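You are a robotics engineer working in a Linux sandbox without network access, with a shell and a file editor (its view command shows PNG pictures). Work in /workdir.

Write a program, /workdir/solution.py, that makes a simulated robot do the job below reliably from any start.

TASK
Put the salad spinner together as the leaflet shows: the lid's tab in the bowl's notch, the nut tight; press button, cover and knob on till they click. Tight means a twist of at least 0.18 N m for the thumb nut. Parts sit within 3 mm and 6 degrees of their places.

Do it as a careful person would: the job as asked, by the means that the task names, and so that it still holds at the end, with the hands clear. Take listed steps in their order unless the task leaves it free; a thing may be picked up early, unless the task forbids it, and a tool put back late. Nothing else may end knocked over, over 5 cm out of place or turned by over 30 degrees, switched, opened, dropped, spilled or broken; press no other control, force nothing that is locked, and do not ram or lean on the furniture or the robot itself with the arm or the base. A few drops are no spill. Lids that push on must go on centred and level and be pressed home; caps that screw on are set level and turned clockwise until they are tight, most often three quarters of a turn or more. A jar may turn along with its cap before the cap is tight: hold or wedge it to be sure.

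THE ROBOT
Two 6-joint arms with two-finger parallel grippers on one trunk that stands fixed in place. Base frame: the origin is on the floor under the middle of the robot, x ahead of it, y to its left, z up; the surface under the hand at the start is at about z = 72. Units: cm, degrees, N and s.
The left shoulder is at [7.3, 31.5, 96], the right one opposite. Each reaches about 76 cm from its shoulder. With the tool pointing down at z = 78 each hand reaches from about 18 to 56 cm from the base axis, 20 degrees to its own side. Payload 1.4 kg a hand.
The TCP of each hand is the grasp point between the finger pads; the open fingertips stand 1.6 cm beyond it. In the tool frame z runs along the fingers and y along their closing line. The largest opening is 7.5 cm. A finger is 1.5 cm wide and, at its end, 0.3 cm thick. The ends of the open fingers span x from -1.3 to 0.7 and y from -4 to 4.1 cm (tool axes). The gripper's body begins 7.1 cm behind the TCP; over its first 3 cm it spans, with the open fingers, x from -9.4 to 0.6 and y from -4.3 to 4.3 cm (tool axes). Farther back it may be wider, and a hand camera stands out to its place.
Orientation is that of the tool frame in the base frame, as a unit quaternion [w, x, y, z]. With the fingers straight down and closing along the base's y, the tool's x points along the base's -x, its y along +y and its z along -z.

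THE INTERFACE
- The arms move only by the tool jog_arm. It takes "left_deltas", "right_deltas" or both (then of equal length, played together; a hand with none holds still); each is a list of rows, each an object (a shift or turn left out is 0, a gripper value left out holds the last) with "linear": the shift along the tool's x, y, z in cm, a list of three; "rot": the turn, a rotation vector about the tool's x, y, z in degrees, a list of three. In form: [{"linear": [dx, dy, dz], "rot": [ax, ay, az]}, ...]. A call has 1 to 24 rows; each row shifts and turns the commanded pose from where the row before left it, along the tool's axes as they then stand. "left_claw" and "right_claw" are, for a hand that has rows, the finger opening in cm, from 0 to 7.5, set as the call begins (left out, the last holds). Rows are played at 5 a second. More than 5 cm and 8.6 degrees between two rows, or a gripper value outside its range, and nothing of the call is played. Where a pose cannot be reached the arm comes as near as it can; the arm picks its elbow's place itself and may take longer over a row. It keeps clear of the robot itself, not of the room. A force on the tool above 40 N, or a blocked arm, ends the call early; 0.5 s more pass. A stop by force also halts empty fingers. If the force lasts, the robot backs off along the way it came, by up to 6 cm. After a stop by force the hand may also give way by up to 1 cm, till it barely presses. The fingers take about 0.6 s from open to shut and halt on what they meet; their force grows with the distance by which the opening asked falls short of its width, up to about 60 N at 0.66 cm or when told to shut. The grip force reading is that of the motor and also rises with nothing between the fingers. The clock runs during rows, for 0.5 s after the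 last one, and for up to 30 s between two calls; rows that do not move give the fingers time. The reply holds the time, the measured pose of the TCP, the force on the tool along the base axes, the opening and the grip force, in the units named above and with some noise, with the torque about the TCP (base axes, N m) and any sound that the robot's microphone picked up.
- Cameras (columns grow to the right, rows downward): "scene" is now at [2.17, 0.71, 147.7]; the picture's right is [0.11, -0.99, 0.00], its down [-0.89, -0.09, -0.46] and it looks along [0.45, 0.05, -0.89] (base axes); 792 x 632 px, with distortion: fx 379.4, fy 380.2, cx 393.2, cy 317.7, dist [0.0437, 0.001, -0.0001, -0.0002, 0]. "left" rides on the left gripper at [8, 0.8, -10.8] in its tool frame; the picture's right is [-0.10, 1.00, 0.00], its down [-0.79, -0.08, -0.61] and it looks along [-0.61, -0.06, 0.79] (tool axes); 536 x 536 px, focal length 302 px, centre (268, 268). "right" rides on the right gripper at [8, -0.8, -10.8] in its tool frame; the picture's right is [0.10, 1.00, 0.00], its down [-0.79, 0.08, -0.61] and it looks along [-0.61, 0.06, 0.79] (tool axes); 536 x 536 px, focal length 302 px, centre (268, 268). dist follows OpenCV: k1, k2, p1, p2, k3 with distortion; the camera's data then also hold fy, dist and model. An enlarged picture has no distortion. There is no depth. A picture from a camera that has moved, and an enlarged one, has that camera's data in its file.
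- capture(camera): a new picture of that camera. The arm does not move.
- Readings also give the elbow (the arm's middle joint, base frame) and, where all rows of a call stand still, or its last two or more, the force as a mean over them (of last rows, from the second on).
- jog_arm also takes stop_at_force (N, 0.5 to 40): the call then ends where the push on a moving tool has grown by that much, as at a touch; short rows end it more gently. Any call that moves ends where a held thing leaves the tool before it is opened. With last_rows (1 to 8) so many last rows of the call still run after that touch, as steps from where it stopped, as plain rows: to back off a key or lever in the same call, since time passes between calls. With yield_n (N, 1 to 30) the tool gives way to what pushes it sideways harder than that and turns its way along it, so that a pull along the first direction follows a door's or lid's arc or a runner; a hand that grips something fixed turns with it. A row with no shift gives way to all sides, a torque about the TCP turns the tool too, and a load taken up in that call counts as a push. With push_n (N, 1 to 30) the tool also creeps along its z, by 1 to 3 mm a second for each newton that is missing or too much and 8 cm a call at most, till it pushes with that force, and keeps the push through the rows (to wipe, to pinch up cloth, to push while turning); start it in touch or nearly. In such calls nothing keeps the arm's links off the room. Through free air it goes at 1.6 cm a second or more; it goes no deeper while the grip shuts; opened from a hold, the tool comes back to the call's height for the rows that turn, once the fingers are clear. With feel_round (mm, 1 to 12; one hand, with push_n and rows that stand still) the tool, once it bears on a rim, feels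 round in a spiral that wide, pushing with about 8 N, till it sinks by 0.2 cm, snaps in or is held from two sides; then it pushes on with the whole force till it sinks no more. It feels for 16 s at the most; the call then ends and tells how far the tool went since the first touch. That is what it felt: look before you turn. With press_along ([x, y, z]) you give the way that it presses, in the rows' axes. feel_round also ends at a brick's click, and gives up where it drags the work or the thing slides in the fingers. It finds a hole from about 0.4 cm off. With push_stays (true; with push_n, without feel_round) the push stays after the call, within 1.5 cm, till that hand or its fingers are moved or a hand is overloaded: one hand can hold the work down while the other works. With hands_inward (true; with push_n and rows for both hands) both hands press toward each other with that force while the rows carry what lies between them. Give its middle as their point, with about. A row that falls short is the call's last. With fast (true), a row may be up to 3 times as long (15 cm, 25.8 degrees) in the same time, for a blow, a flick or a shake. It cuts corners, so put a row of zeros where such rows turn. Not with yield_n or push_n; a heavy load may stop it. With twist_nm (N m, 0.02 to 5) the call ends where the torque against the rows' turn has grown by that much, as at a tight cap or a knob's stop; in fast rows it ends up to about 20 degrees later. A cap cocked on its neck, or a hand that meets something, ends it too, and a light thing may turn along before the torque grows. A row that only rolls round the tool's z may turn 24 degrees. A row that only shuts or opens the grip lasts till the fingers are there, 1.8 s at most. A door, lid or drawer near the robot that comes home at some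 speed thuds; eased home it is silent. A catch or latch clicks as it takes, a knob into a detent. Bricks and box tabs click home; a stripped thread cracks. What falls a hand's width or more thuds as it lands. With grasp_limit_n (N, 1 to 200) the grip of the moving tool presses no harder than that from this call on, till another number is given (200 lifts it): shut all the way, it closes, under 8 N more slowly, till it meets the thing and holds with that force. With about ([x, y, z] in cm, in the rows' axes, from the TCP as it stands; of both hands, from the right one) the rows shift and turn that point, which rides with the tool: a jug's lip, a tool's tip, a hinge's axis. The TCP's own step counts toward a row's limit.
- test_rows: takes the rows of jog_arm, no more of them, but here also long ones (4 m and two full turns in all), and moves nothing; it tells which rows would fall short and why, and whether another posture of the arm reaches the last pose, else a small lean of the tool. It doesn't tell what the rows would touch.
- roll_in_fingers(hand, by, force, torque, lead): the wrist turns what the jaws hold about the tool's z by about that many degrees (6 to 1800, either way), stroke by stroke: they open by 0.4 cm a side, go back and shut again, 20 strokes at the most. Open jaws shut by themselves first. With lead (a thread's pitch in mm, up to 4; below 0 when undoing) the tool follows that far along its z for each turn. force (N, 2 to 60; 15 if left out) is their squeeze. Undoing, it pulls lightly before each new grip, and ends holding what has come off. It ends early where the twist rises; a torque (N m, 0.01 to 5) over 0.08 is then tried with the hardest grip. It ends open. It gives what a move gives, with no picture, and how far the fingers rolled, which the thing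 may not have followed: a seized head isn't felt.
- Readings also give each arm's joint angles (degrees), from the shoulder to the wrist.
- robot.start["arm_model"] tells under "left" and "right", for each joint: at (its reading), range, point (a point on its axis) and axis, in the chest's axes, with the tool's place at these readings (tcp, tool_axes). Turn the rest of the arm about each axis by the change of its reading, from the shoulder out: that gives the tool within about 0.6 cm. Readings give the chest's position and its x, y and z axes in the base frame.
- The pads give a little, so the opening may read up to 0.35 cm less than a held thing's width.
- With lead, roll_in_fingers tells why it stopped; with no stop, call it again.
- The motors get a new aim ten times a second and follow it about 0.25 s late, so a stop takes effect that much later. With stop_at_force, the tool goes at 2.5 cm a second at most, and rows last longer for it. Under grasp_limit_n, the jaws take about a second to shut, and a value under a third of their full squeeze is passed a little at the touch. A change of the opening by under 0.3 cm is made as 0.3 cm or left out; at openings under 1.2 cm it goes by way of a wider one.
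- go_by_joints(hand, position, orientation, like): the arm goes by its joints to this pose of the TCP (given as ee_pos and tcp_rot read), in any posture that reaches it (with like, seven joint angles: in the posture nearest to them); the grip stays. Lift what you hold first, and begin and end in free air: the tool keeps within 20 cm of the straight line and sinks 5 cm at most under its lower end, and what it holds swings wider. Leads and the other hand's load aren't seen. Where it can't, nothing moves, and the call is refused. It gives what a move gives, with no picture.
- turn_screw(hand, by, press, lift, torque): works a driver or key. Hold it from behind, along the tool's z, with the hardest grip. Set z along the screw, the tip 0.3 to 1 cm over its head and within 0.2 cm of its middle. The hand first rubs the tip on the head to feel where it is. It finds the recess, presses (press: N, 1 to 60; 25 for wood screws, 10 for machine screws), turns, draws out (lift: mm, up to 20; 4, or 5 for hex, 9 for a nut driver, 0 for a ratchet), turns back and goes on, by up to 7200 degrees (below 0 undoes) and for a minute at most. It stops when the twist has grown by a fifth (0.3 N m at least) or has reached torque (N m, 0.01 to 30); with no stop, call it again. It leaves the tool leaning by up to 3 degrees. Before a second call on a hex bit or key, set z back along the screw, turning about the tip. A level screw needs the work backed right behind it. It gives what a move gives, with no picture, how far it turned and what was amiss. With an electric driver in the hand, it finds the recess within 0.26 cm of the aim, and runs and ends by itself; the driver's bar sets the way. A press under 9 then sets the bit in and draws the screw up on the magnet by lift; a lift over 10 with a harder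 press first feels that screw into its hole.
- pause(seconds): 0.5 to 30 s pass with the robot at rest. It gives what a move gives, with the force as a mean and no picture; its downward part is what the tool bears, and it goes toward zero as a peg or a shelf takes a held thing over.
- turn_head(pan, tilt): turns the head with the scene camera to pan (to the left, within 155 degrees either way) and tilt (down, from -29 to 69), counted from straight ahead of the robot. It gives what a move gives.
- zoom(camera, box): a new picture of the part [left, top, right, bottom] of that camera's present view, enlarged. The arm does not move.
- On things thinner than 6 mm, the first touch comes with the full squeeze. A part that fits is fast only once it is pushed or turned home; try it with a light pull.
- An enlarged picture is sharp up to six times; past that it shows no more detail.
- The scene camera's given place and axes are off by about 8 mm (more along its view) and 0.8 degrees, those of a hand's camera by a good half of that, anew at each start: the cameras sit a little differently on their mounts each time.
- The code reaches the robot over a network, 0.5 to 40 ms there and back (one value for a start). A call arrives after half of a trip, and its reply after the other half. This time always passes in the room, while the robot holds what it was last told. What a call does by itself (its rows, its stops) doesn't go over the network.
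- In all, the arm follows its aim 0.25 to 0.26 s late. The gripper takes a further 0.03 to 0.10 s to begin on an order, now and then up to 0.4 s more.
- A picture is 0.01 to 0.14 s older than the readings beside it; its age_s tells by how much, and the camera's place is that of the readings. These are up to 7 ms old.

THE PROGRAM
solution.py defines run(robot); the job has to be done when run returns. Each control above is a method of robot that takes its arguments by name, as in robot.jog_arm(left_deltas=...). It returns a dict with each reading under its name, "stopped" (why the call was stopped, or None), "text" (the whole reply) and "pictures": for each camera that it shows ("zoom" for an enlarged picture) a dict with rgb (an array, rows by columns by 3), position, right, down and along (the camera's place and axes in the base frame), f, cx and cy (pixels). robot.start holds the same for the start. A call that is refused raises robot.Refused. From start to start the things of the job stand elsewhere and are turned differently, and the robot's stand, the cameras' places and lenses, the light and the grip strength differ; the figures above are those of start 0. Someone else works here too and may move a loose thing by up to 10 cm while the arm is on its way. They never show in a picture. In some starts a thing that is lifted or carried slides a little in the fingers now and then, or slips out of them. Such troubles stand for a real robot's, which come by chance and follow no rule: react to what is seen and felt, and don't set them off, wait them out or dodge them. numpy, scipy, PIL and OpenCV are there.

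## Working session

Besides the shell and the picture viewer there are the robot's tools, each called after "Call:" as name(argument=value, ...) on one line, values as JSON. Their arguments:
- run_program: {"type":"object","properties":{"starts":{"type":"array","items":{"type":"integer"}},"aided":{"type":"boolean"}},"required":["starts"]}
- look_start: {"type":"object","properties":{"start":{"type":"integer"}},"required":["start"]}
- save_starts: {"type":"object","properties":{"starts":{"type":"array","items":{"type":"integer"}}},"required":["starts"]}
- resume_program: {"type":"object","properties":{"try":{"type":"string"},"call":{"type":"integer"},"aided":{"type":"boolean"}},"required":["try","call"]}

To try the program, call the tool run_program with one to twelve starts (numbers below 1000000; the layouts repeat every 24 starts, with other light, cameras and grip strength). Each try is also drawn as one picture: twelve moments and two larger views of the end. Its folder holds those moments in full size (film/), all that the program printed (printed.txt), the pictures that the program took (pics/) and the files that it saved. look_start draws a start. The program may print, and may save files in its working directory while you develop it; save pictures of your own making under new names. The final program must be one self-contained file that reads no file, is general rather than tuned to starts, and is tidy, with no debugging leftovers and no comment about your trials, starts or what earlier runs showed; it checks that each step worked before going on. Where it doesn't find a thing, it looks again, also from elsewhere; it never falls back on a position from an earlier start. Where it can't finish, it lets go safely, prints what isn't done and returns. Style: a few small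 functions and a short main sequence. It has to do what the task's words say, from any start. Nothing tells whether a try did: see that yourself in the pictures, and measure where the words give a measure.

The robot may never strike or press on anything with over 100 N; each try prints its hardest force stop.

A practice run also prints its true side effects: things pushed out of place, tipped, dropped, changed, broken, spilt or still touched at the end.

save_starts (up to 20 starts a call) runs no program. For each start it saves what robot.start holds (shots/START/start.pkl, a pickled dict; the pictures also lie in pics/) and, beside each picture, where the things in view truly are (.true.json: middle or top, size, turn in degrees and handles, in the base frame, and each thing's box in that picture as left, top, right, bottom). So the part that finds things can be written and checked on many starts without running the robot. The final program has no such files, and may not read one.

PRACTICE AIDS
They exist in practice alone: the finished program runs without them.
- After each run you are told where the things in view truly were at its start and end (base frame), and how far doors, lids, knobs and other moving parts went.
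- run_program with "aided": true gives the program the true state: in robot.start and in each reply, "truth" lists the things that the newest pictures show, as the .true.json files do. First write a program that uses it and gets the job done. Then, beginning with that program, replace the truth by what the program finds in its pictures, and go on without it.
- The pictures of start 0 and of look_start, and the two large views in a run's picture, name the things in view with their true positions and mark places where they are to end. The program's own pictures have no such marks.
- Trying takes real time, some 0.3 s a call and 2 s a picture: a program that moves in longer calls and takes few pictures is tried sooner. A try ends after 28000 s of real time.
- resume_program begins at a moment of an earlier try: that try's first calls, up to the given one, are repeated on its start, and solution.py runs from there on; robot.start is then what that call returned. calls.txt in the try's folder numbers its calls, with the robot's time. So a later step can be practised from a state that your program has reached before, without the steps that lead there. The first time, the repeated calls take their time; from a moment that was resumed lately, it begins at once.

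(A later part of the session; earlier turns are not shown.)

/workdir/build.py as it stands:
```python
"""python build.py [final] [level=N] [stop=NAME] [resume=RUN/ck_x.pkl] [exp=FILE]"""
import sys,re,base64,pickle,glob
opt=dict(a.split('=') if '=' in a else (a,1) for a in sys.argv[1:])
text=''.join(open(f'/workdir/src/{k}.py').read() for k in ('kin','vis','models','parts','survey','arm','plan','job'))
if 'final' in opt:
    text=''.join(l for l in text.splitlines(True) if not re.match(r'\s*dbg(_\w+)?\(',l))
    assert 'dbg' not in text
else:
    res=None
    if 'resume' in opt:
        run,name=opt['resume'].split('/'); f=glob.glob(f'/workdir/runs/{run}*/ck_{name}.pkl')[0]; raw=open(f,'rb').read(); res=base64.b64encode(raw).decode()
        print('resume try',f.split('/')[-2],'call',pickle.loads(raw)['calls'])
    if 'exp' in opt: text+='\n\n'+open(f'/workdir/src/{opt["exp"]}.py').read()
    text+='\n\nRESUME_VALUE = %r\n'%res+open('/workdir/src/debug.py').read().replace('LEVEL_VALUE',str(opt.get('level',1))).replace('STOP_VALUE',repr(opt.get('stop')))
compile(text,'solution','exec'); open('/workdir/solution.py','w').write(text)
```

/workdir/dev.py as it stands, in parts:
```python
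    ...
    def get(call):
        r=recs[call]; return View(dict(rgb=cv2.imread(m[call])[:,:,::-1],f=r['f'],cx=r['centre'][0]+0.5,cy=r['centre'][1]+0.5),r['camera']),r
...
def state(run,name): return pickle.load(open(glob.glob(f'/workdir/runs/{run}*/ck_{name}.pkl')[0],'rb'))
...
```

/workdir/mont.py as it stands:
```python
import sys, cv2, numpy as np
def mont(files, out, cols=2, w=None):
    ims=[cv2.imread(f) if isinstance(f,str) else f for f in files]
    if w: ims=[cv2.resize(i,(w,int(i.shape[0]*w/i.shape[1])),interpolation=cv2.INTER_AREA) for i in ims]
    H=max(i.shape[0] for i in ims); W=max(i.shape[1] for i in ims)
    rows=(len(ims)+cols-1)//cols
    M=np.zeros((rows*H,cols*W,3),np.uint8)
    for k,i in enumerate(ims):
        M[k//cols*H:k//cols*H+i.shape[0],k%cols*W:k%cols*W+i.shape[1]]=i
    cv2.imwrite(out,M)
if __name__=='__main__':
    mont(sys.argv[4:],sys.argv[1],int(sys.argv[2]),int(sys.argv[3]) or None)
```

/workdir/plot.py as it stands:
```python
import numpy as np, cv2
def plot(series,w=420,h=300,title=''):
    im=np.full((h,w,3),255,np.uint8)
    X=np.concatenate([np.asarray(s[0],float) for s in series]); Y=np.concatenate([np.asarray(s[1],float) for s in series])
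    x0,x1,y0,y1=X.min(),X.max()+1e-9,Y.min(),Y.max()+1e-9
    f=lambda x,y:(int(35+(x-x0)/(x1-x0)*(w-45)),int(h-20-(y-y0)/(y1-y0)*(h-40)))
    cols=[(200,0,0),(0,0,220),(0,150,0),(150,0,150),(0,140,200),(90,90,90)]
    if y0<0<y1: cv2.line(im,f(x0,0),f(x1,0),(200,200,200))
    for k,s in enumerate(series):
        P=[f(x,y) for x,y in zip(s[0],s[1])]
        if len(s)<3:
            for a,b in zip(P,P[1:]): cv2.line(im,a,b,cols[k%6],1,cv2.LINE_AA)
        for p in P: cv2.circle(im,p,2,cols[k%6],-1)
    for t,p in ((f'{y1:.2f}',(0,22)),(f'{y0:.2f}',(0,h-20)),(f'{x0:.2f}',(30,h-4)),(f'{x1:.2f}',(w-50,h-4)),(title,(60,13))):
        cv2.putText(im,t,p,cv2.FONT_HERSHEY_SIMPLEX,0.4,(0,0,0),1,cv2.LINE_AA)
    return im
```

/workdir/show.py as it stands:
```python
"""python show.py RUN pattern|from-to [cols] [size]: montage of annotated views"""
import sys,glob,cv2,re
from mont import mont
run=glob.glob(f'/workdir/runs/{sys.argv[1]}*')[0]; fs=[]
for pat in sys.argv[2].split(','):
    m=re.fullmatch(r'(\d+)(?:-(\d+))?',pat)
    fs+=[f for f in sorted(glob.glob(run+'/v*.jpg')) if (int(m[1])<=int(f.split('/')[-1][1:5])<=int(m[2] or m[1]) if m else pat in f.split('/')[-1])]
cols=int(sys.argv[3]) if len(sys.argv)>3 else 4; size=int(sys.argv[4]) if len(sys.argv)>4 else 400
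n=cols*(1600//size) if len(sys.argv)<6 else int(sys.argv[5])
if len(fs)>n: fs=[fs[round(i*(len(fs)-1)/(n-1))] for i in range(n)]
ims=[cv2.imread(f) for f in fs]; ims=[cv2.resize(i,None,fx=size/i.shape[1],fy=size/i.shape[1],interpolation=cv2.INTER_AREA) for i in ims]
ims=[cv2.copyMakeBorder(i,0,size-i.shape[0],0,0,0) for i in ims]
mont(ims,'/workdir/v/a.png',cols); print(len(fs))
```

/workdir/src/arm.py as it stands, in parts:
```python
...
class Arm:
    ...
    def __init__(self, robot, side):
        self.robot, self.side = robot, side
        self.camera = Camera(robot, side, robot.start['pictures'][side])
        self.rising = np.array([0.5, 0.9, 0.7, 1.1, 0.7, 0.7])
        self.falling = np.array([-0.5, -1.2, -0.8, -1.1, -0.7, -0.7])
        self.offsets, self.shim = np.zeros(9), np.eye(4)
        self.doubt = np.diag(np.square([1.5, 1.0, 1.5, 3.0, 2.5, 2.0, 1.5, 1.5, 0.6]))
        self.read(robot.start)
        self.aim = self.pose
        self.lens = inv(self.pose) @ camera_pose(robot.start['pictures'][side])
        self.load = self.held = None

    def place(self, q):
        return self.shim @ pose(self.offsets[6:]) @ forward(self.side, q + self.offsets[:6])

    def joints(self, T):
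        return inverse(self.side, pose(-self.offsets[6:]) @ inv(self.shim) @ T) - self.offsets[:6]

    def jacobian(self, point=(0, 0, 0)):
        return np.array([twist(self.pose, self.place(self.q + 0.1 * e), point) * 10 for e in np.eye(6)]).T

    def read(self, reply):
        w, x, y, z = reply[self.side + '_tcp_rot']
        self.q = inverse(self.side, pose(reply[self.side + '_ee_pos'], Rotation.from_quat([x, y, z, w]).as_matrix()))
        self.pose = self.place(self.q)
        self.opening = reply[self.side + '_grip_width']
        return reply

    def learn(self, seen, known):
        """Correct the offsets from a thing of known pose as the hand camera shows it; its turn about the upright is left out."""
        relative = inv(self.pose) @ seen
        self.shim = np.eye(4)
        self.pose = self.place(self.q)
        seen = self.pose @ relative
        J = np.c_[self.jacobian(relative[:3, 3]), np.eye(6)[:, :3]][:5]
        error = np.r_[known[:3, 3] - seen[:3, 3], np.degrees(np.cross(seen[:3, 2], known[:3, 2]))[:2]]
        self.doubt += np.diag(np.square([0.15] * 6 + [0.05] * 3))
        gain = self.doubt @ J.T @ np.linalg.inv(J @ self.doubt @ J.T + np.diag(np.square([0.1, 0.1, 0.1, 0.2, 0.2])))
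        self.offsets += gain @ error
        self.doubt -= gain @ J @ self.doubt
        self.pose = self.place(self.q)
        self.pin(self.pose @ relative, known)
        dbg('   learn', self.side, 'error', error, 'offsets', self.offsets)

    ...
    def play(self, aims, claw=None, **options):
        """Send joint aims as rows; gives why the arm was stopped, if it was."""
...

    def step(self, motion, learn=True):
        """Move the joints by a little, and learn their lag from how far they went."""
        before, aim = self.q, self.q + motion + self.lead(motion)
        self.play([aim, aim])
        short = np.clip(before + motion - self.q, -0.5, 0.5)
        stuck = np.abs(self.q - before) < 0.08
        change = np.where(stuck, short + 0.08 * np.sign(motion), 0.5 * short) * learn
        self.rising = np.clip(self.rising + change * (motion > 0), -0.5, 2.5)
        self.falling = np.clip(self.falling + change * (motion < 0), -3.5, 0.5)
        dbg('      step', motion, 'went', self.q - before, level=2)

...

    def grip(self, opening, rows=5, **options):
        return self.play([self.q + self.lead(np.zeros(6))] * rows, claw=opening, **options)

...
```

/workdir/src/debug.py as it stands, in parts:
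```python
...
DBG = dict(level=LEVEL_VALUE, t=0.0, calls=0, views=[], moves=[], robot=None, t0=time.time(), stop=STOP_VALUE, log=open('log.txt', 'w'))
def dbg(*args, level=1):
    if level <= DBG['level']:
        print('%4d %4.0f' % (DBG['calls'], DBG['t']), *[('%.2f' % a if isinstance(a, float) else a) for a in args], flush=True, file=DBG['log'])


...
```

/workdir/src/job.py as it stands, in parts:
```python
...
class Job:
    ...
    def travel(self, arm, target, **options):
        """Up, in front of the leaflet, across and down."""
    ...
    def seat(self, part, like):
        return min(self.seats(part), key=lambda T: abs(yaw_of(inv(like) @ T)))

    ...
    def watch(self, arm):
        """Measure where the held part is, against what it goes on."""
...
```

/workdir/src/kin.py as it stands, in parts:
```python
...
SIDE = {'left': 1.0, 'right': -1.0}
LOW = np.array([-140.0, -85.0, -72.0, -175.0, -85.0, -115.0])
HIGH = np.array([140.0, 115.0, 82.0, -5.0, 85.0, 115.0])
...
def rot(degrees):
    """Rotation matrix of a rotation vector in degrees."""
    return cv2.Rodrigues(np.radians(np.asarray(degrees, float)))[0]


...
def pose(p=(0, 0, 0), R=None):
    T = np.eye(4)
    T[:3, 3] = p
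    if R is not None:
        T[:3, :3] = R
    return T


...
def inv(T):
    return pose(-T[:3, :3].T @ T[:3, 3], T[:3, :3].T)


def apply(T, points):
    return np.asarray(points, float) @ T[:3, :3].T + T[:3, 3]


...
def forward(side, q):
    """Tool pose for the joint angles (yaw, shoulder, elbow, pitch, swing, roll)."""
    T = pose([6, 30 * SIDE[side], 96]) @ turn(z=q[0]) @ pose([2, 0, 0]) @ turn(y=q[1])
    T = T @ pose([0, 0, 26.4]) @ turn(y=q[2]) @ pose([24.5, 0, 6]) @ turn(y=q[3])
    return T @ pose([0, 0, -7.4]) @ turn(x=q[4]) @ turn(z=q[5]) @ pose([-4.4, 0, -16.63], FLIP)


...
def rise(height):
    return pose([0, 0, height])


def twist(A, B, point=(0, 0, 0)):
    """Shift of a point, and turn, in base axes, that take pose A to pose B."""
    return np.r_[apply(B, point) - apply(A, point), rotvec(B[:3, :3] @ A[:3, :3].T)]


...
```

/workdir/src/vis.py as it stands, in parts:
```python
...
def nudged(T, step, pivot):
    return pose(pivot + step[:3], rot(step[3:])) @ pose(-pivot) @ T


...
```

```bash
cd /workdir && awk '$1>=263' runs/017_start1/log.txt | grep -v 'step\|watch\|sight\|  held 0\|  lid 0' | cut -c1-140; python show.py 017 load_basket,240,259,held_small,inspect_small,inspect_bush 4 400
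```

```text
 263  298   align [-0.19  0.09 -0.25 -0.23 -0.09 -0.25]
 267  300   align [-0.02 -0.03 -0.08 -0.88 -0.21  1.54]
 267  300 == checkpoint aligned bush real 216
 270  302   down [-0.75  0.5  -1.56  1.11  1.91 -0.18]
 274  312   inspect bush 0.20 (54.45 2.80 81.64 t0.2 y-30.1) in mate [ 0.05  0.09 -0.65] [ 0.09 -0.05 -0.05  0.13  0.2  -0.  ]
 274  312    TRUTH bearing bush [55.0, 2.9, 82.3] 0 -29.00
 274  312 == checkpoint bush real 224
 275  312   refind small gear 0.78 (38.93 28.88 72.60 t0.1 y2.7)
 275  312   plan small gear left cost 0.06 q [  -3.56   26.65   50.48 -106.67    3.98    3.81] [-29.3   51.63 -28.03 -53.24   0.45  -2.26] g
 284  325   at grip True [-0.06  0.05 -0.03  0.58 -0.17 -0.09]
 285  327   gripped 2.53 want 2.60 [-0.08 -0.03 -0.07  0.46 -0.17 -0.12]
 287  328   load small gear 0.80 moved [-0.12  0.02 -0.06  0.08 -0.1  -0.32] opening 2.53
 287  328 == checkpoint held small gear real 236
 290  334   mate 0.00 [0. 0. 0. 0. 0. 0.]
 293  335   mate 0.54 [-0.02  0.04 -0.   -0.    0.   -0.24]
 293  335   align [-0.56  0.29 -1.15  0.88  1.38 -0.36]
 297  338   mate 0.49 [-0.02  0.02 -0.   -0.    0.    0.08]
 297  338   align [-0.1   0.08 -0.09  0.01 -0.15  0.15]
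 301  340   mate 0.55 [-0.02  0.02 -0.   -0.   -0.    0.51]
 301  340   align [ 0.09  0.06 -0.04  0.14 -0.76 -0.23]
 305  342   mate 0.53 [-0.02  0.01 -0.   -0.   -0.   -0.26]
 305  342   align [-0.01  0.04 -0.11 -0.12 -0.48  0.15]
 309  345   mate 0.57 [ 0.01 -0.01  0.    0.    0.   -0.25]
 309  345   align [-0.04 -0.   -0.13 -0.38 -0.28  0.53]
 313  347   mate 0.57 [ 0.01 -0.    0.   -0.    0.    0.18]
 313  347   align [-0.04  0.01 -0.13 -0.29 -0.34  0.51]
 313  347 == checkpoint aligned small gear real 256
 316  349   mate 0.64 [-0.03 -0.01 -0.    0.   -0.   -0.49]
 316  349   down [-1.15  0.58 -1.38  0.23  0.81 -0.13]
 320  359   inspect small gear 0.05 (53.44 2.04 86.36 t1.4 y-1.5) in mate [-1.17  0.26  5.63] [-0.85 -0.89  3.03 -1.06 -0.94 28.56]
 320  359    TRUTH small gear [59.2, 0.8, 83.0] 180 156.00
 320  359 == checkpoint small gear real 267
 321  359   refind large gear 0.79 (36.62 36.23 73.24 t0.2 y12.3)
 321  359   plan large gear left cost 0.23 q [  14.46   21.89   58.21 -113.29   -8.93  -15.79] [-34.68  52.44 -29.71 -55.46  12.4   15.33] g
 333  375   at grip False [-0.36 -0.19 -0.62 -0.96  0.37 -0.38]
 334  377   gripped 1.88 want 2.04 [-0.37 -0.16 -0.62 -0.74  0.36 -0.31]
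 336  379   load large gear 0.84 moved [-0.11  0.22 -0.01 -0.6  -0.26  0.07] opening 1.88
 336  379 == checkpoint held large gear real 283
 342  386   align [-0.29  0.19 -0.57  0.47  0.68 -0.04]
 346  388   align [-0.03 -0.06  0.47 -0.68 -0.41  0.66]
 350  391   align [ 0.08 -0.07  0.22 -0.5  -0.66  0.1 ]
 354  393   align [ 0.    0.11 -0.2  -0.04 -0.44  0.24]
 358  395   align [-0.32  0.31 -0.45  0.24 -0.01  0.14]
 362  398   align [-0.21  0.16 -0.22 -0.42 -0.69  0.24]
 366  400   align [-0.34  0.2  -0.77 -0.44 -0.53  0.06]
 370  402   align [-0.44  0.28 -0.8  -0.58 -0.8   0.13]
 372  404 == checkpoint aligned large gear real 310
 375  408   down [-1.84  1.01 -4.69  2.84  4.87 -0.55]
 379  418   inspect large gear 0.08 (58.08 -1.83 80.21 t1.7 y-0.5) in mate [ 4.68  3.73 -2.09] [ 3.72 -1.23 -2.94 -0.47 -1.64 -1.22]
 379  418    TRUTH large gear [58.6, -5.3, 83.8] 119 -35.00
 379  418 == checkpoint large gear real 322
15
```

View /workdir/v/a.png

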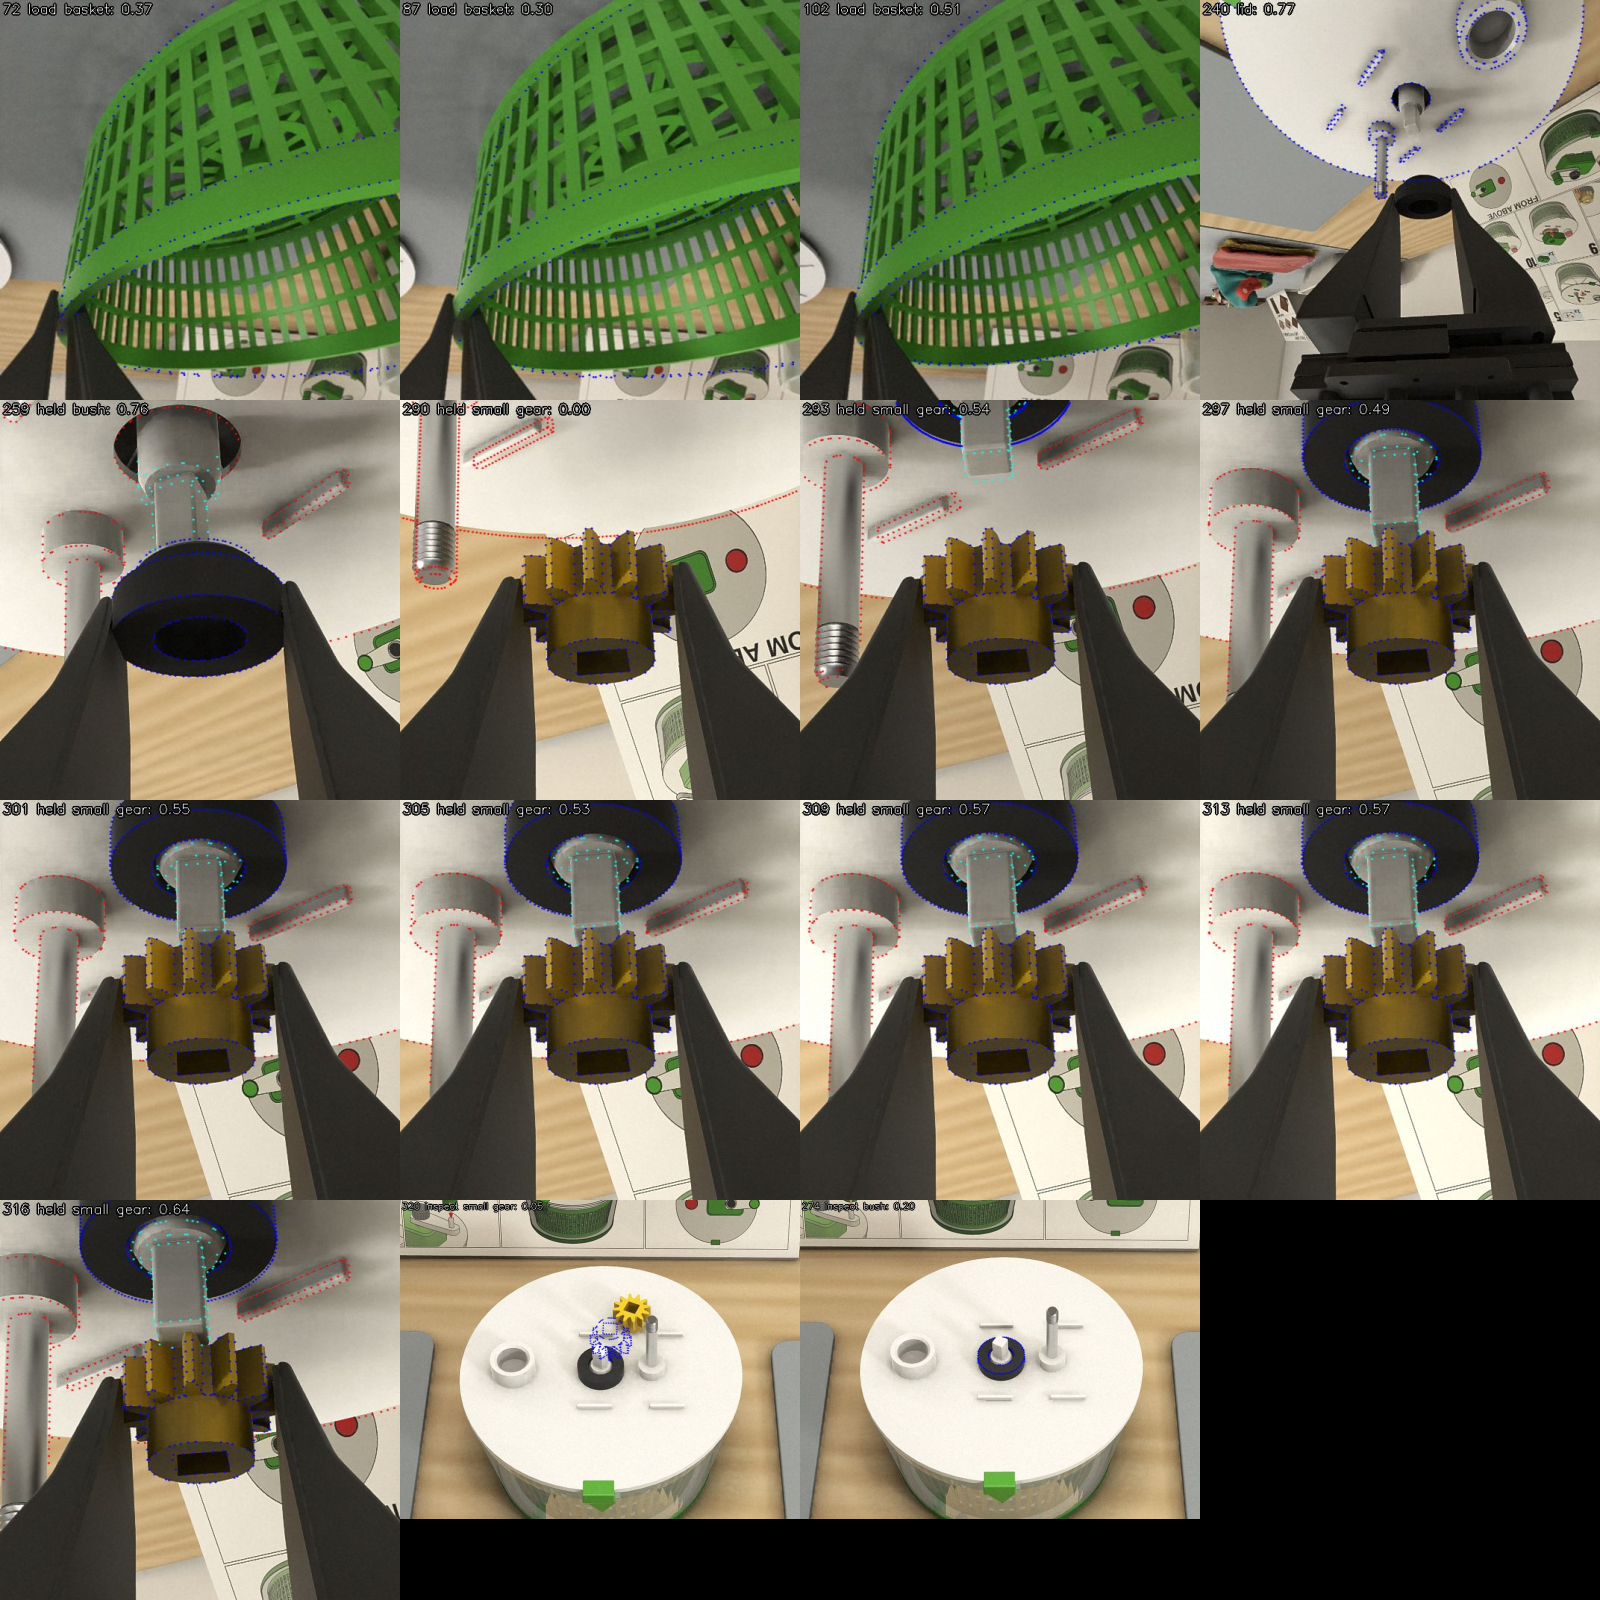

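```bash
cd /workdir && cat > an9.py <<'E'
from dev import *
M=pickle.load(open(glob.glob('runs/017*/moves.pkl')[0],'rb'))
def jac(side,q):
    T=forward(side,q); J=np.array([twist(T,forward(side,q+0.01*e))*100 for e in np.eye(6)]).T
    J[:3]*=0.01*180/np.pi; return J
lag=np.array([m['aim']-m['q'] for m in M]); tau=np.array([jac(m['side'],m['q']).T@np.r_[m['ft_force'],m['moment']] for m in M])
for j in range(6):
    A=np.c_[lag[:,j],np.ones(len(lag))]; c=np.linalg.lstsq(A,tau[:,j],rcond=None)[0]; print(j,'Nm/deg',c,'Nm/rad',c[0]*57.3,'res',np.std(A@c-tau[:,j]))
last={}
for m,l,t in zip(M,lag,tau):
    p=last.get(m['side']); last[m['side']]=m
    if p and 236<=m['call']<=317: print(m['call'],'q',m['q'].round(0),'dq',m['q']-p['q'],'lag',l,'F',m['ft_force'])
for n in ('lid','held_bush','aligned_bush','aligned_small_gear'):
    a=state('017',n)['arms'][0]; print(n,a['rising'],a['falling'])
E
python an9.py
```

```text
0 Nm/deg [-0.14 -0.01] Nm/rad -7.927145086872192 res 0.2651907369911384
1 Nm/deg [-0.25  0.07] Nm/rad -14.121563937434093 res 0.7624305531942697
2 Nm/deg [-0.7   0.39] Nm/rad -40.299078862365185 res 0.7667653842909797
3 Nm/deg [0.2  0.24] Nm/rad 11.64279691840191 res 0.6747489416745902
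4 Nm/deg [-0.05 -0.  ] Nm/rad -2.609487730390882 res 0.10087395748061474
5 Nm/deg [-0.06  0.  ] Nm/rad -3.4706464303289355 res 0.051757535822439533
236 q [ -15.   27.   46. -102.    0.   -3.] dq [-0.14 -0.08  0.06 -0.17  0.28 -0.05] lag [ 0.14 -0.77 -0.11 -0.32  0.03 -0.05] F [-0.4, 0.4, 0.0]
237 q [-15.  17.  44. -92.   0.  -3.] dq [ 0.28 -9.84 -1.63 10.03 -0.18 -0.06] lag [ 0.05 -1.26 -0.69  0.64  0.18 -0.46] F [-0.8, -0.1, -2.9]
239 q [-28.  51. -40. -42.  -8. -16.] dq [-12.84  33.98 -83.76  50.45  -7.97 -12.92] lag [-0.41 -2.23  1.8  -1.96  0.38  0.12] F [5.7, -3.0, 1.1]
242 q [-28.  51. -36. -45.  -7. -17.] dq [-0.37  0.26  3.8  -3.84  0.62 -0.67] lag [-0.54  1.34  1.52 -1.71  0.88 -0.62] F [-0.2, -0.2, 1.9]
245 q [-28.  52. -36. -44.  -8. -18.] dq [ 0.04  0.88 -0.24  1.23 -0.85 -0.83] lag [-0.04  1.25  0.19  0.39 -0.98 -0.81] F [-3.5, 1.8, -0.8]
246 q [-28.  53. -36. -45.  -9. -18.] dq [ 0.09  0.4  -0.39 -0.48 -0.75 -0.7 ] lag [-0.09  1.09  0.34 -1.55 -0.62 -0.67] F [-2.5, 1.3, 0.4]
249 q [-28.  52. -36. -44.  -8. -18.] dq [ 0.11 -0.3   0.41  0.45  0.63 -0.1 ] lag [-0.11 -0.52 -0.46  0.8   1.02  0.07] F [-3.3, 1.6, -0.5]
250 q [-28.  53. -36. -45.  -9. -18.] dq [-0.06  0.09  0.01 -0.76 -0.75  0.09] lag [ 0.06  1.24 -0.06 -1.13 -0.73 -0.13] F [-2.5, 1.0, 0.9]
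253 q [-28.  53. -36. -44.  -8. -18.] dq [ 0.01 -0.05 -0.31  1.12  0.65 -0.03] lag [-0.01 -0.75  0.26  0.14  0.96 -0.01] F [-2.4, 1.9, -1.5]
254 q [-28.  53. -36. -44.  -8. -17.] dq [-0.02  0.24 -0.18 -0.03  0.16  1.14] lag [ 0.02  1.23  0.13 -1.82  0.02  0.54] F [-4.9, 2.4, -0.4]
257 q [-28.  52. -33. -49.  -7. -17.] dq [-0.32 -0.48  3.19 -4.71  0.75  0.61] lag [-0.27 -2.6   1.51 -1.52  0.65  0.62] F [6.5, -3.3, -0.2]
260 q [-28.  53. -33. -48.  -8. -16.] dq [ 0.01  0.95 -0.06  1.04 -0.12  0.71] lag [-0.01  0.86  0.01  0.41  0.29  0.56] F [-5.1, 2.7, -0.4]
261 q [-28.  53. -34. -47.  -7. -16.] dq [ 0.03 -0.18 -0.71  0.25  0.07 -0.42] lag [-0.03 -2.89  0.66 -0.98  0.1  -0.73] F [1.3, -1.5, -1.9]
264 q [-28.  53. -34. -47.  -8. -16.] dq [ 0.02  0.37 -0.15  0.59 -0.05  0.13] lag [-0.02  0.86  0.1   0.23  0.22 -0.21] F [-6.1, 2.9, 0.0]
265 q [-28.  53. -34. -47.  -8. -18.] dq [-0.04 -0.11  0.04 -0.04 -0.44 -1.91] lag [ 0.04 -0.84 -0.09 -0.75 -0.88 -0.96] F [-1.2, 0.2, -1.4]
268 q [-28.  53. -30. -53.  -8. -16.] dq [ 0.17 -0.42  3.98 -6.56  0.13  1.71] lag [ 0.08  1.34  1.81 -1.24  0.74  0.52] F [2.6, -0.2, 8.1]
271 q [-28.  53. -30. -53.  -8. -16.] dq [ 0.12 -0.02  0.02  0.06  0.31 -0.05] lag [-0.12 -0.93 -0.07 -0.84 -0.17 -0.08] F [0.9, -1.0, -0.2]
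272 q [-28.  51. -40. -43.  -8. -16.] dq [  0.04  -1.53 -10.15  10.37  -0.02   0.03] lag [-0.05 -0.35  0.12  0.38  0.16 -0.15] F [-3.0, 1.9, -1.8]
273 q [ 50.  -1.  -1. -10.   1.   0.] dq [ 77.28 -52.68  39.72  32.62   8.47  16.74] lag [ 0.98 -1.48  1.3   0.67  0.14  0.23] F [1.7, 1.6, 1.4]
276 q [ -3.  14.  48. -91.   4.   4.] dq [-52.8   15.02  48.13 -80.81   2.9    3.19] lag [-0.39  0.59  1.12 -1.54  0.37  0.26] F [-0.6, 1.0, 2.3]
278 q [ -4.  20.  49. -99.   4.   3.] dq [-0.47  6.4   1.83 -7.74  0.52 -0.6 ] lag [-0.35  0.65  1.   -1.44  0.67 -0.7 ] F [0.8, 0.5, 1.0]
280 q [ -4.  21.  49. -99.   4.   3.] dq [ 0.09  0.76 -0.07 -0.01 -0.35  0.27] lag [-0.09  0.7   0.02  0.66 -0.66  0.53] F [-2.1, 0.1, 1.2]
281 q [  -4.   25.   50. -104.    4.    3.] dq [-0.15  3.99  0.56 -5.27  0.41 -0.58] lag [-0.46  0.94  1.09 -1.86  0.86 -0.25] F [1.1, 0.0, 2.2]
283 q [  -4.   26.   50. -105.    4.    3.] dq [ 0.15  0.96  0.09 -0.34 -0.3   0.08] lag [-0.15  0.82 -0.14 -0.24 -0.73  0.88] F [-2.0, -0.2, 1.6]
284 q [  -4.   26.   50. -104.    4.    3.] dq [ 0.05 -0.08 -0.04  0.21 -0.47  0.55] lag [-0.05 -0.92 -0.01  0.71 -0.55  0.71] F [0.3, -0.5, -2.0]
285 q [  -4.   26.   50. -104.    4.    3.] dq [ 0.09 -0.07 -0.05  0.12  0.07 -0.11] lag [-0.09 -0.94  0.   -0.71  0.15  0.1 ] F [0.7, -0.3, -0.6]
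286 q [ -4.  15.  48. -93.   4.   3.] dq [  0.01 -10.21  -2.14  10.81  -0.04  -0.06] lag [-0.01 -1.6  -0.15  0.38  0.25  0.03] F [-0.6, 0.7, -2.5]
288 q [-29.  50. -36. -45.   0.  -2.] dq [-25.72  34.19 -83.46  47.93  -3.42  -5.44] lag [ 0.03 -1.67  1.62 -1.77  0.07 -0.04] F [4.7, -3.3, 0.9]
291 q [-29.  51. -33. -49.   0.  -2.] dq [-0.2   0.9   3.16 -3.53 -0.2   0.43] lag [-0.29  1.2   1.32 -1.38 -0.49  0.53] F [0.5, 0.0, 1.8]
294 q [-29.  52. -33. -48.   0.  -2.] dq [ 0.05  1.06 -0.18  1.45  0.12  0.34] lag [-0.05  0.77  0.13  0.36  0.1   0.76] F [-4.4, 3.4, -1.0]
295 q [-29.  51. -33. -48.  -0.  -2.] dq [ 0.01 -0.07 -0.07 -0.48 -0.31 -0.82] lag [-0.01 -0.95  0.02 -1.63 -0.77 -0.71] F [-1.1, 0.8, -0.2]
298 q [-29.  51. -33. -48.  -0.  -3.] dq [ 0.09 -0.17  0.26 -0.17  0.04 -0.74] lag [-0.09 -0.85 -0.31  1.01  0.15 -0.28] F [-1.3, -0.1, -0.5]
299 q [-29.  51. -33. -48.  -0.  -2.] dq [ 0.02  0.02 -0.04  0.55  0.05  1.61] lag [-0.02 -1.03 -0.01  0.48  0.14  0.82] F [-0.4, 0.5, -0.3]
302 q [-29.  51. -32. -48.  -0.  -3.] dq [ 0.03 -0.07  0.09 -0.09 -0.05 -1.14] lag [-0.03 -0.94 -0.14 -0.48  0.24 -0.51] F [0.2, 0.6, -0.5]
303 q [-29.  51. -33. -47.  -0.  -2.] dq [ 0.04  0.12 -0.33  0.22  0.07  0.32] lag [-0.04 -1.14  0.28 -0.79  0.12  0.7 ] F [-3.1, 1.9, -1.0]
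306 q [-29.  51. -33. -48.  -0.  -2.] dq [ 0.01  0.05  0.11 -0.16 -0.   -0.  ] lag [-0.01  0.87 -0.16 -0.41  0.19 -0.86] F [-1.7, 0.6, 0.3]
307 q [-29.  52. -33. -47.   0.  -3.] dq [-0.04  0.08 -0.33  0.3   0.05 -0.72] lag [ 0.04 -1.02  0.28 -0.87  0.13 -0.51] F [-3.0, 0.6, -0.6]
310 q [-29.  52. -33. -47.   0.  -3.] dq [ 0.02  0.02  0.08 -0.12 -0.03  0.36] lag [-0.02  1.08 -0.13 -0.45  0.22  0.68] F [-1.8, 1.0, 1.0]
311 q [-29.  52. -33. -48.  -0.  -3.] dq [ 0.01  0.    0.06 -0.06 -0.03 -0.12] lag [-0.01  1.32 -0.11 -0.51  0.22  0.11] F [-2.6, 2.1, -0.7]
314 q [-29.  52. -30. -54.   0.  -2.] dq [-0.09  0.01  2.9  -6.15  0.46  0.56] lag [-0.03  1.46  2.13 -0.47  0.82  0.67] F [1.0, -1.4, 4.6]
317 q [-29.  52. -30. -54.   0.  -2.] dq [ 0.02 -0.01 -0.2  -0.06 -0.07 -0.03] lag [-0.02 -0.71  0.15 -0.51  0.26  0.03] F [-3.6, 1.7, -1.8]
lid [0.5  1.31 0.7  0.52 1.41 0.7 ] [-0.5  -3.02 -0.8  -2.05 -0.38 -0.9 ]
held_bush [0.5  1.05 0.7  0.82 1.41 0.7 ] [-0.5  -2.77 -0.8  -1.8  -0.78 -0.9 ]
aligned_bush [0.5  0.94 0.7  0.33 1.09 0.59] [-0.5  -2.83 -0.8  -1.9  -0.81 -0.85]
aligned_small_gear [0.5  1.4  0.7  0.63 1.09 0.72] [-0.5  -2.83 -0.8  -1.77 -0.71 -0.72]
```

```bash
cd /workdir && cat > an10.py <<'E'
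from dev import *
M=pickle.load(open(glob.glob('runs/017*/moves.pkl')[0],'rb'))
for side in SIDE:
    Q=np.array([m['q'] for m in M if m['side']==side]); A=np.array([m['joint angles'] for m in M if m['side']==side])
    X=np.c_[A[:,[0,1,3,4,5,6]],np.ones(len(A))]; c=np.linalg.lstsq(X,Q,rcond=None)[0]; print(side,c.T,'res',np.std(X@c-Q,0)*100, A[:,2].std())
    P=np.array([m['ee_pos'] for m in M if m['side']==side]); F=np.array([forward(side,q)[:3,3] for q in X@c]); print('pos res mm',10*np.std(P-F,0))
print(M[5])
E
python an10.py
```

```text
left [[ -1.    -0.    -0.    -0.    -0.01   0.     1.32]
 [ -0.     1.    -0.    -0.    -0.01   0.01   0.81]
 [  0.    -0.     1.    -0.     0.    -0.   -90.25]
 [ -0.     0.01   0.     1.    -0.     0.   -90.49]
 [ -0.     0.01   0.01   0.01   1.     0.   -91.12]
 [ -0.     0.     0.     0.     0.01   0.99  -1.82]] res [ 3.59  7.69 14.06 12.1   6.01  5.38] 0.0
pos res mm [0.26 0.28 0.32]
right [[  1.     0.     0.     0.    -0.     0.    -0.15]
 [ -0.     0.99  -0.01  -0.01   0.01  -0.03   0.68]
 [  0.     0.02   1.02   0.02  -0.03   0.06 -91.23]
 [ -0.    -0.01  -0.01   0.99   0.02  -0.05 -89.95]
 [  0.    -0.     0.     0.    -1.01   0.01  90.45]
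 [  0.     0.     0.     0.    -0.01  -0.98   0.11]] res [ 3.64  5.08 10.23  9.24  6.61  5.46] 0.0
pos res mm [0.27 0.28 0.29]
{'call': 62, 'side': 'right', 'aim': array([  0.77,  22.22,  30.61, -86.77,  -1.21,  -4.23]), 'q': array([  1.34,  21.6 ,  29.28, -85.47,  -0.54,  -5.02]), 'load': None, 'ee_pos': [47.85, -28.79, 83.05], 'tcp_rot': [0.297, 0.032, 0.954, 0.012], 'ft_force': [0.0, 0.7, 0.9], 'moment': [0.04, 0.05, 0.0], 'grip_width': 2.5, 'grip_force': 0.0, 'joint angles': [1.4, 21.6, 0.0, 119.3, 4.5, 90.6, 5.1], 'elbow': [17.7, -29.71, 120.5]}
```

```bash
cd /workdir
python - <<'E'
s=open('/workdir/src/arm.py').read()
old=s[s.index("    def jacobian("):s.index("    def learn(")]
s=s.replace(old,'''    def jacobian(self, point=(0, 0, 0)):
        return np.array([twist(self.pose, self.place(self.q + 0.1 * e), point) * 10 for e in np.eye(6)]).T

    def read(self, reply):
        """The joint angles are rounded; the reading of the tool's position refines them."""
        a, s = reply[self.side + '_joint angles'], SIDE[self.side]
        q = np.array([-s * a[0], a[1], a[3] - 90, a[4] - 90, s * (a[5] - 90), s * a[6]])
        p = forward(self.side, q)[:3, 3]
        J = np.array([forward(self.side, q + 0.1 * e)[:3, 3] - p for e in np.eye(6)]).T * 10
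        self.q = q + J.T @ np.linalg.solve(J @ J.T + 0.1 * np.eye(3), reply[self.side + '_ee_pos'] - p)
        self.pose = self.place(self.q)
        self.opening = reply[self.side + '_grip_width']
        return reply

    def radial(self):
        """Turns the axes (outward, sideways, up) of the arm into those of the base."""
        return rot([0, 0, self.q[0]])

''')
old=s[s.index("    def step("):s.index("    def grip(")]
s=s.replace(old,'''    def note_lag(self, aim, motion, went):
        """Learn from where the joints came to rest; one that did not stir needs more."""
        lag, stuck = aim - self.q, went * np.sign(motion) < 0.04
        for way, known in ((1, self.rising), (-1, self.falling)):
            change = np.where(stuck, way * np.clip(way * (lag - known) + 0.06, 0.06, 0.4), np.clip(0.7 * (lag - known), -0.7, 0.7))
            known += change * (way * motion > 0.02)
        np.clip(self.rising, -0.5, 2.6, out=self.rising)
        np.clip(self.falling, -4.0, 0.5, out=self.falling)

    def step(self, motion, free=True, **options):
        """Move the joints by a little. Their lag is learnt only in free air."""
        before, lead = self.q, self.lead(motion)
        n = 1 + int(np.abs(motion).max() > 0.6) + int(np.abs(motion).max() / 2)
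        aims = [before + motion * np.sin(np.pi / 2 * k / n) + lead for k in range(1, n + 1)]
        stopped = self.play(aims + aims[-1:], **options)
        if free and not stopped:
            self.note_lag(aims[-1], motion, self.q - before)
        dbg('      step', motion, 'went', self.q - before, 'lag', aims[-1] - self.q, level=2)

    def error(self, target, point=(0, 0, 0)):
        """The way to the target for a tool point, in the arm's axes."""
        return (twist(self.pose, target, point).reshape(2, 3) @ self.radial()).ravel()

    def nudge(self, target, tolerance, point=(0, 0, 0), **options):
        """One step toward the target by the steadiest joints that will do."""
        error = self.error(target, point) / tolerance
        J = np.kron(np.eye(2), self.radial().T) @ self.jacobian(point) / np.reshape(tolerance, (6, 1))
        options_ = []
        for use in self.SUBSETS:
            motion = np.zeros(6)
            motion[use] = np.linalg.solve(J[:, use].T @ J[:, use] + 0.02 * np.eye(use.sum()), J[:, use].T @ error)
            options_.append((np.sum((J @ motion - error) ** 2) + np.sum((J * self.JERK * use) ** 2), motion))
        self.step(np.clip(self.q + min(options_, key=first)[1], LOW, HIGH) - self.q, **options)

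    def settle(self, target, tolerance, point=(0, 0, 0), tries=6, **options):
        """Bring a tool point within the tolerance (arm's axes) of the target."""
        for _ in range(tries):
            if np.all(np.abs(self.error(target, point)) < tolerance):
                return True
            self.nudge(target, tolerance, point, **options)
        return False

    def slide(self, target, point=(0, 0, 0), piece=1.5, **options):
        """To the target along a straight line, piece by piece."""
        start, way = self.pose, twist(self.pose, target, point)
        n = int(np.linalg.norm(way[:3]) / piece) + 1
        for k in range(1, n + 1):
            self.nudge(nudged(start, way * k / n, apply(start, point)), (0.1, 0.1, 0.2, 1.5, 1.5, 1.5), point, **options)

    def sink(self, depth, point, outward=0.0, free=False):
        """Down by the shoulder and the wrist's pitch alone, which keeps the sideways place."""
        J = (self.radial().T @ self.jacobian(point)[:3])[np.ix_([0, 2], [1, 3])]
        motion = np.zeros(6)
        motion[[1, 3]] = np.linalg.solve(J, [outward, -depth])
        before, lead = self.q, self.lead(motion)
        self.play([before + motion * share + lead for share in (0, 0.2, 0.4, 0.6, 0.8, 1, 1)])
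        dbg('      sink', motion, 'went', self.q - before, level=2)

    def go(self, *targets, pace=3.0, **options):
        """Through the poses in turn, by joint steps of about the pace in cm."""
        q, aims, motion = self.q, [], np.zeros(6)
        for T in targets:
            goal = np.clip(self.joints(T), LOW, HIGH)
            way = twist(self.place(q), self.place(goal))
            length = max(np.linalg.norm(way[:3]), np.linalg.norm(way[3:]) / 2.2)
            if length > 0.05:
                n, motion = int(length / pace) + 2, goal - q
                shares = (1 - np.cos(np.arange(1, n + 1) * np.pi / n)) / 4 + np.arange(1, n + 1) / n / 2
                aims += [q + motion * share + self.lead(motion) for share in shares]
                q = goal
        aims = aims or [q + self.lead(motion)]
        stopped = self.play(aims + aims[-1:], **options)
        if not stopped:
            self.note_lag(aims[-1], motion * (np.abs(motion) > 1.5), motion)
        return stopped

''')
s=s.replace("""        self.rising = np.array([0.5, 0.9, 0.7, 1.1, 0.7, 0.7])
        self.falling = np.array([-0.5, -1.2, -0.8, -1.1, -0.7, -0.7])""","""        self.rising = np.array([0.5, 0.9, 1.1, 0.7, 0.7, 0.7])
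        self.falling = np.array([-0.5, -1.5, -0.5, -1.4, -0.7, -0.7])""")
open('/workdir/src/arm.py','w').write(s)
E
cat > src/exp_ins.py <<'E'
def experiment(job):
    move = job.move; arm = move.arm; part = arm.load
    job.travel(arm, rise(part.gates[0][0] + 2) @ move.goal @ inv(arm.held))
    job.watch(arm)
    h = 1.4
    for dr, dt in [(-0.1,0),(-0.2,0),(0,0),(0.1,0),(-0.1,0.05),(-0.1,-0.05),(-0.1,0.1),(-0.1,-0.1),(-0.3,0),(-0.1,0)]:
        limits = np.array([0.06, 0.02, 0.1, 1.5, 1.5, 1.5]); point = arm.held[:3, 3]
        arm.slide(rise(h + 0.7) @ move.goal @ inv(arm.held), point)
        c0 = DBG['calls']
        for k in range(8):
            job.watch(arm); move.goal = job.seat(part, move.goal)
            target = pose(arm.radial() @ [dr, dt, h + 0.25]) @ move.goal @ inv(arm.held)
            e = arm.error(target, point); dbg('  align', e)
            if np.all(np.abs(e) < 1.3 * limits): break
            arm.settle(target, limits, point, tries=4)
        a = -arm.error(move.goal @ inv(arm.held), point); T0 = arm.pose
        arm.sink(0.75, point, 0.1); went = -arm.error(T0, point)[:3]
        job.watch(arm); move.goal = job.seat(part, move.goal)
        dbg('TRIAL', dr, dt, 'calls', DBG['calls'] - c0, 'from', a, 'to', -arm.error(move.goal @ inv(arm.held), point)[:3], 'read', went, DBG['moves'][-1]['ft_force'])
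        arm.sink(-0.9, point)
E
python build.py resume=017/held_small_gear level=2 exp=exp_ins
```

```text
resume try 017_start1 call 287
```

Call:
resume_program(try="017_start1", call=287)

```text
start 1: the program ran to its end; ended at 725 s after 501 calls; force stops 0; side effects: sp pinion is still touched; picture: runs/018_start1/film.png
truly, at the start (base frame, cm): spinner basket middle [55.0, -19.8, 76.5], turned -90.0 degrees; drive plate middle [61.4, -40.7, 75.2], turned 12.0 degrees; spinner lid middle [56.0, 27.3, 76.0], turned -91.0 degrees; bearing bush middle [40.0, 21.3, 73.5], turned 5.0 degrees; small gear middle [39.4, 28.9, 73.6], turned 3.0 degrees; large gear middle [37.4, 36.5, 74.6], turned 102.0 degrees; crank arm middle [38.7, -26.1, 74.1], turned 97.0 degrees; brake button middle [40.1, 47.1, 74.0], turned 83.0 degrees; gear cover middle [35.4, -2.0, 73.6], turned -58.0 degrees; thumb nut middle [36.6, -39.2, 73.5], turned 119.0 degrees; left drying board middle [51.8, 32.4, 72.4], turned -91.0 degrees; spinner bowl middle [55.0, 3.0, 76.9], turned -90.0 degrees; right drying board middle [50.6, -29.8, 72.4], turned -90.0 degrees
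truly, at the end (base frame, cm): spinner basket middle [54.9, 2.9, 76.6], turned -51.0 degrees; drive plate middle [54.9, 2.9, 82.1], turned 60.0 degrees; spinner lid middle [54.8, 2.9, 84.4], turned -90.0 degrees; bearing bush middle [55.0, 2.9, 82.3], turned -29.0 degrees; small gear middle [55.3, 2.8, 86.4], turned -31.0 degrees; large gear middle [37.4, 36.5, 74.6], turned 102.0 degrees; crank arm middle [38.7, -26.1, 74.1], turned 97.0 degrees; brake button middle [40.1, 47.1, 74.0], turned 83.0 degrees; gear cover middle [35.4, -2.0, 73.6], turned -58.0 degrees; thumb nut middle [36.6, -39.2, 73.5], turned 119.0 degrees; crank knob middle [63.6, 40.3, 74.0], turned -68.0 degrees; spinner bowl middle [54.9, 2.9, 76.9], turned -89.0 degrees; salad spinner leaflet middle [84.4, 7.7, 85.3], turned -91.0 degrees; left drying board middle [51.8, 32.4, 72.4], turned -91.0 degrees; right drying board middle [50.6, -29.8, 72.4], turned -90.0 degrees
real time 456 s, cpu 42 s, calls 788
```

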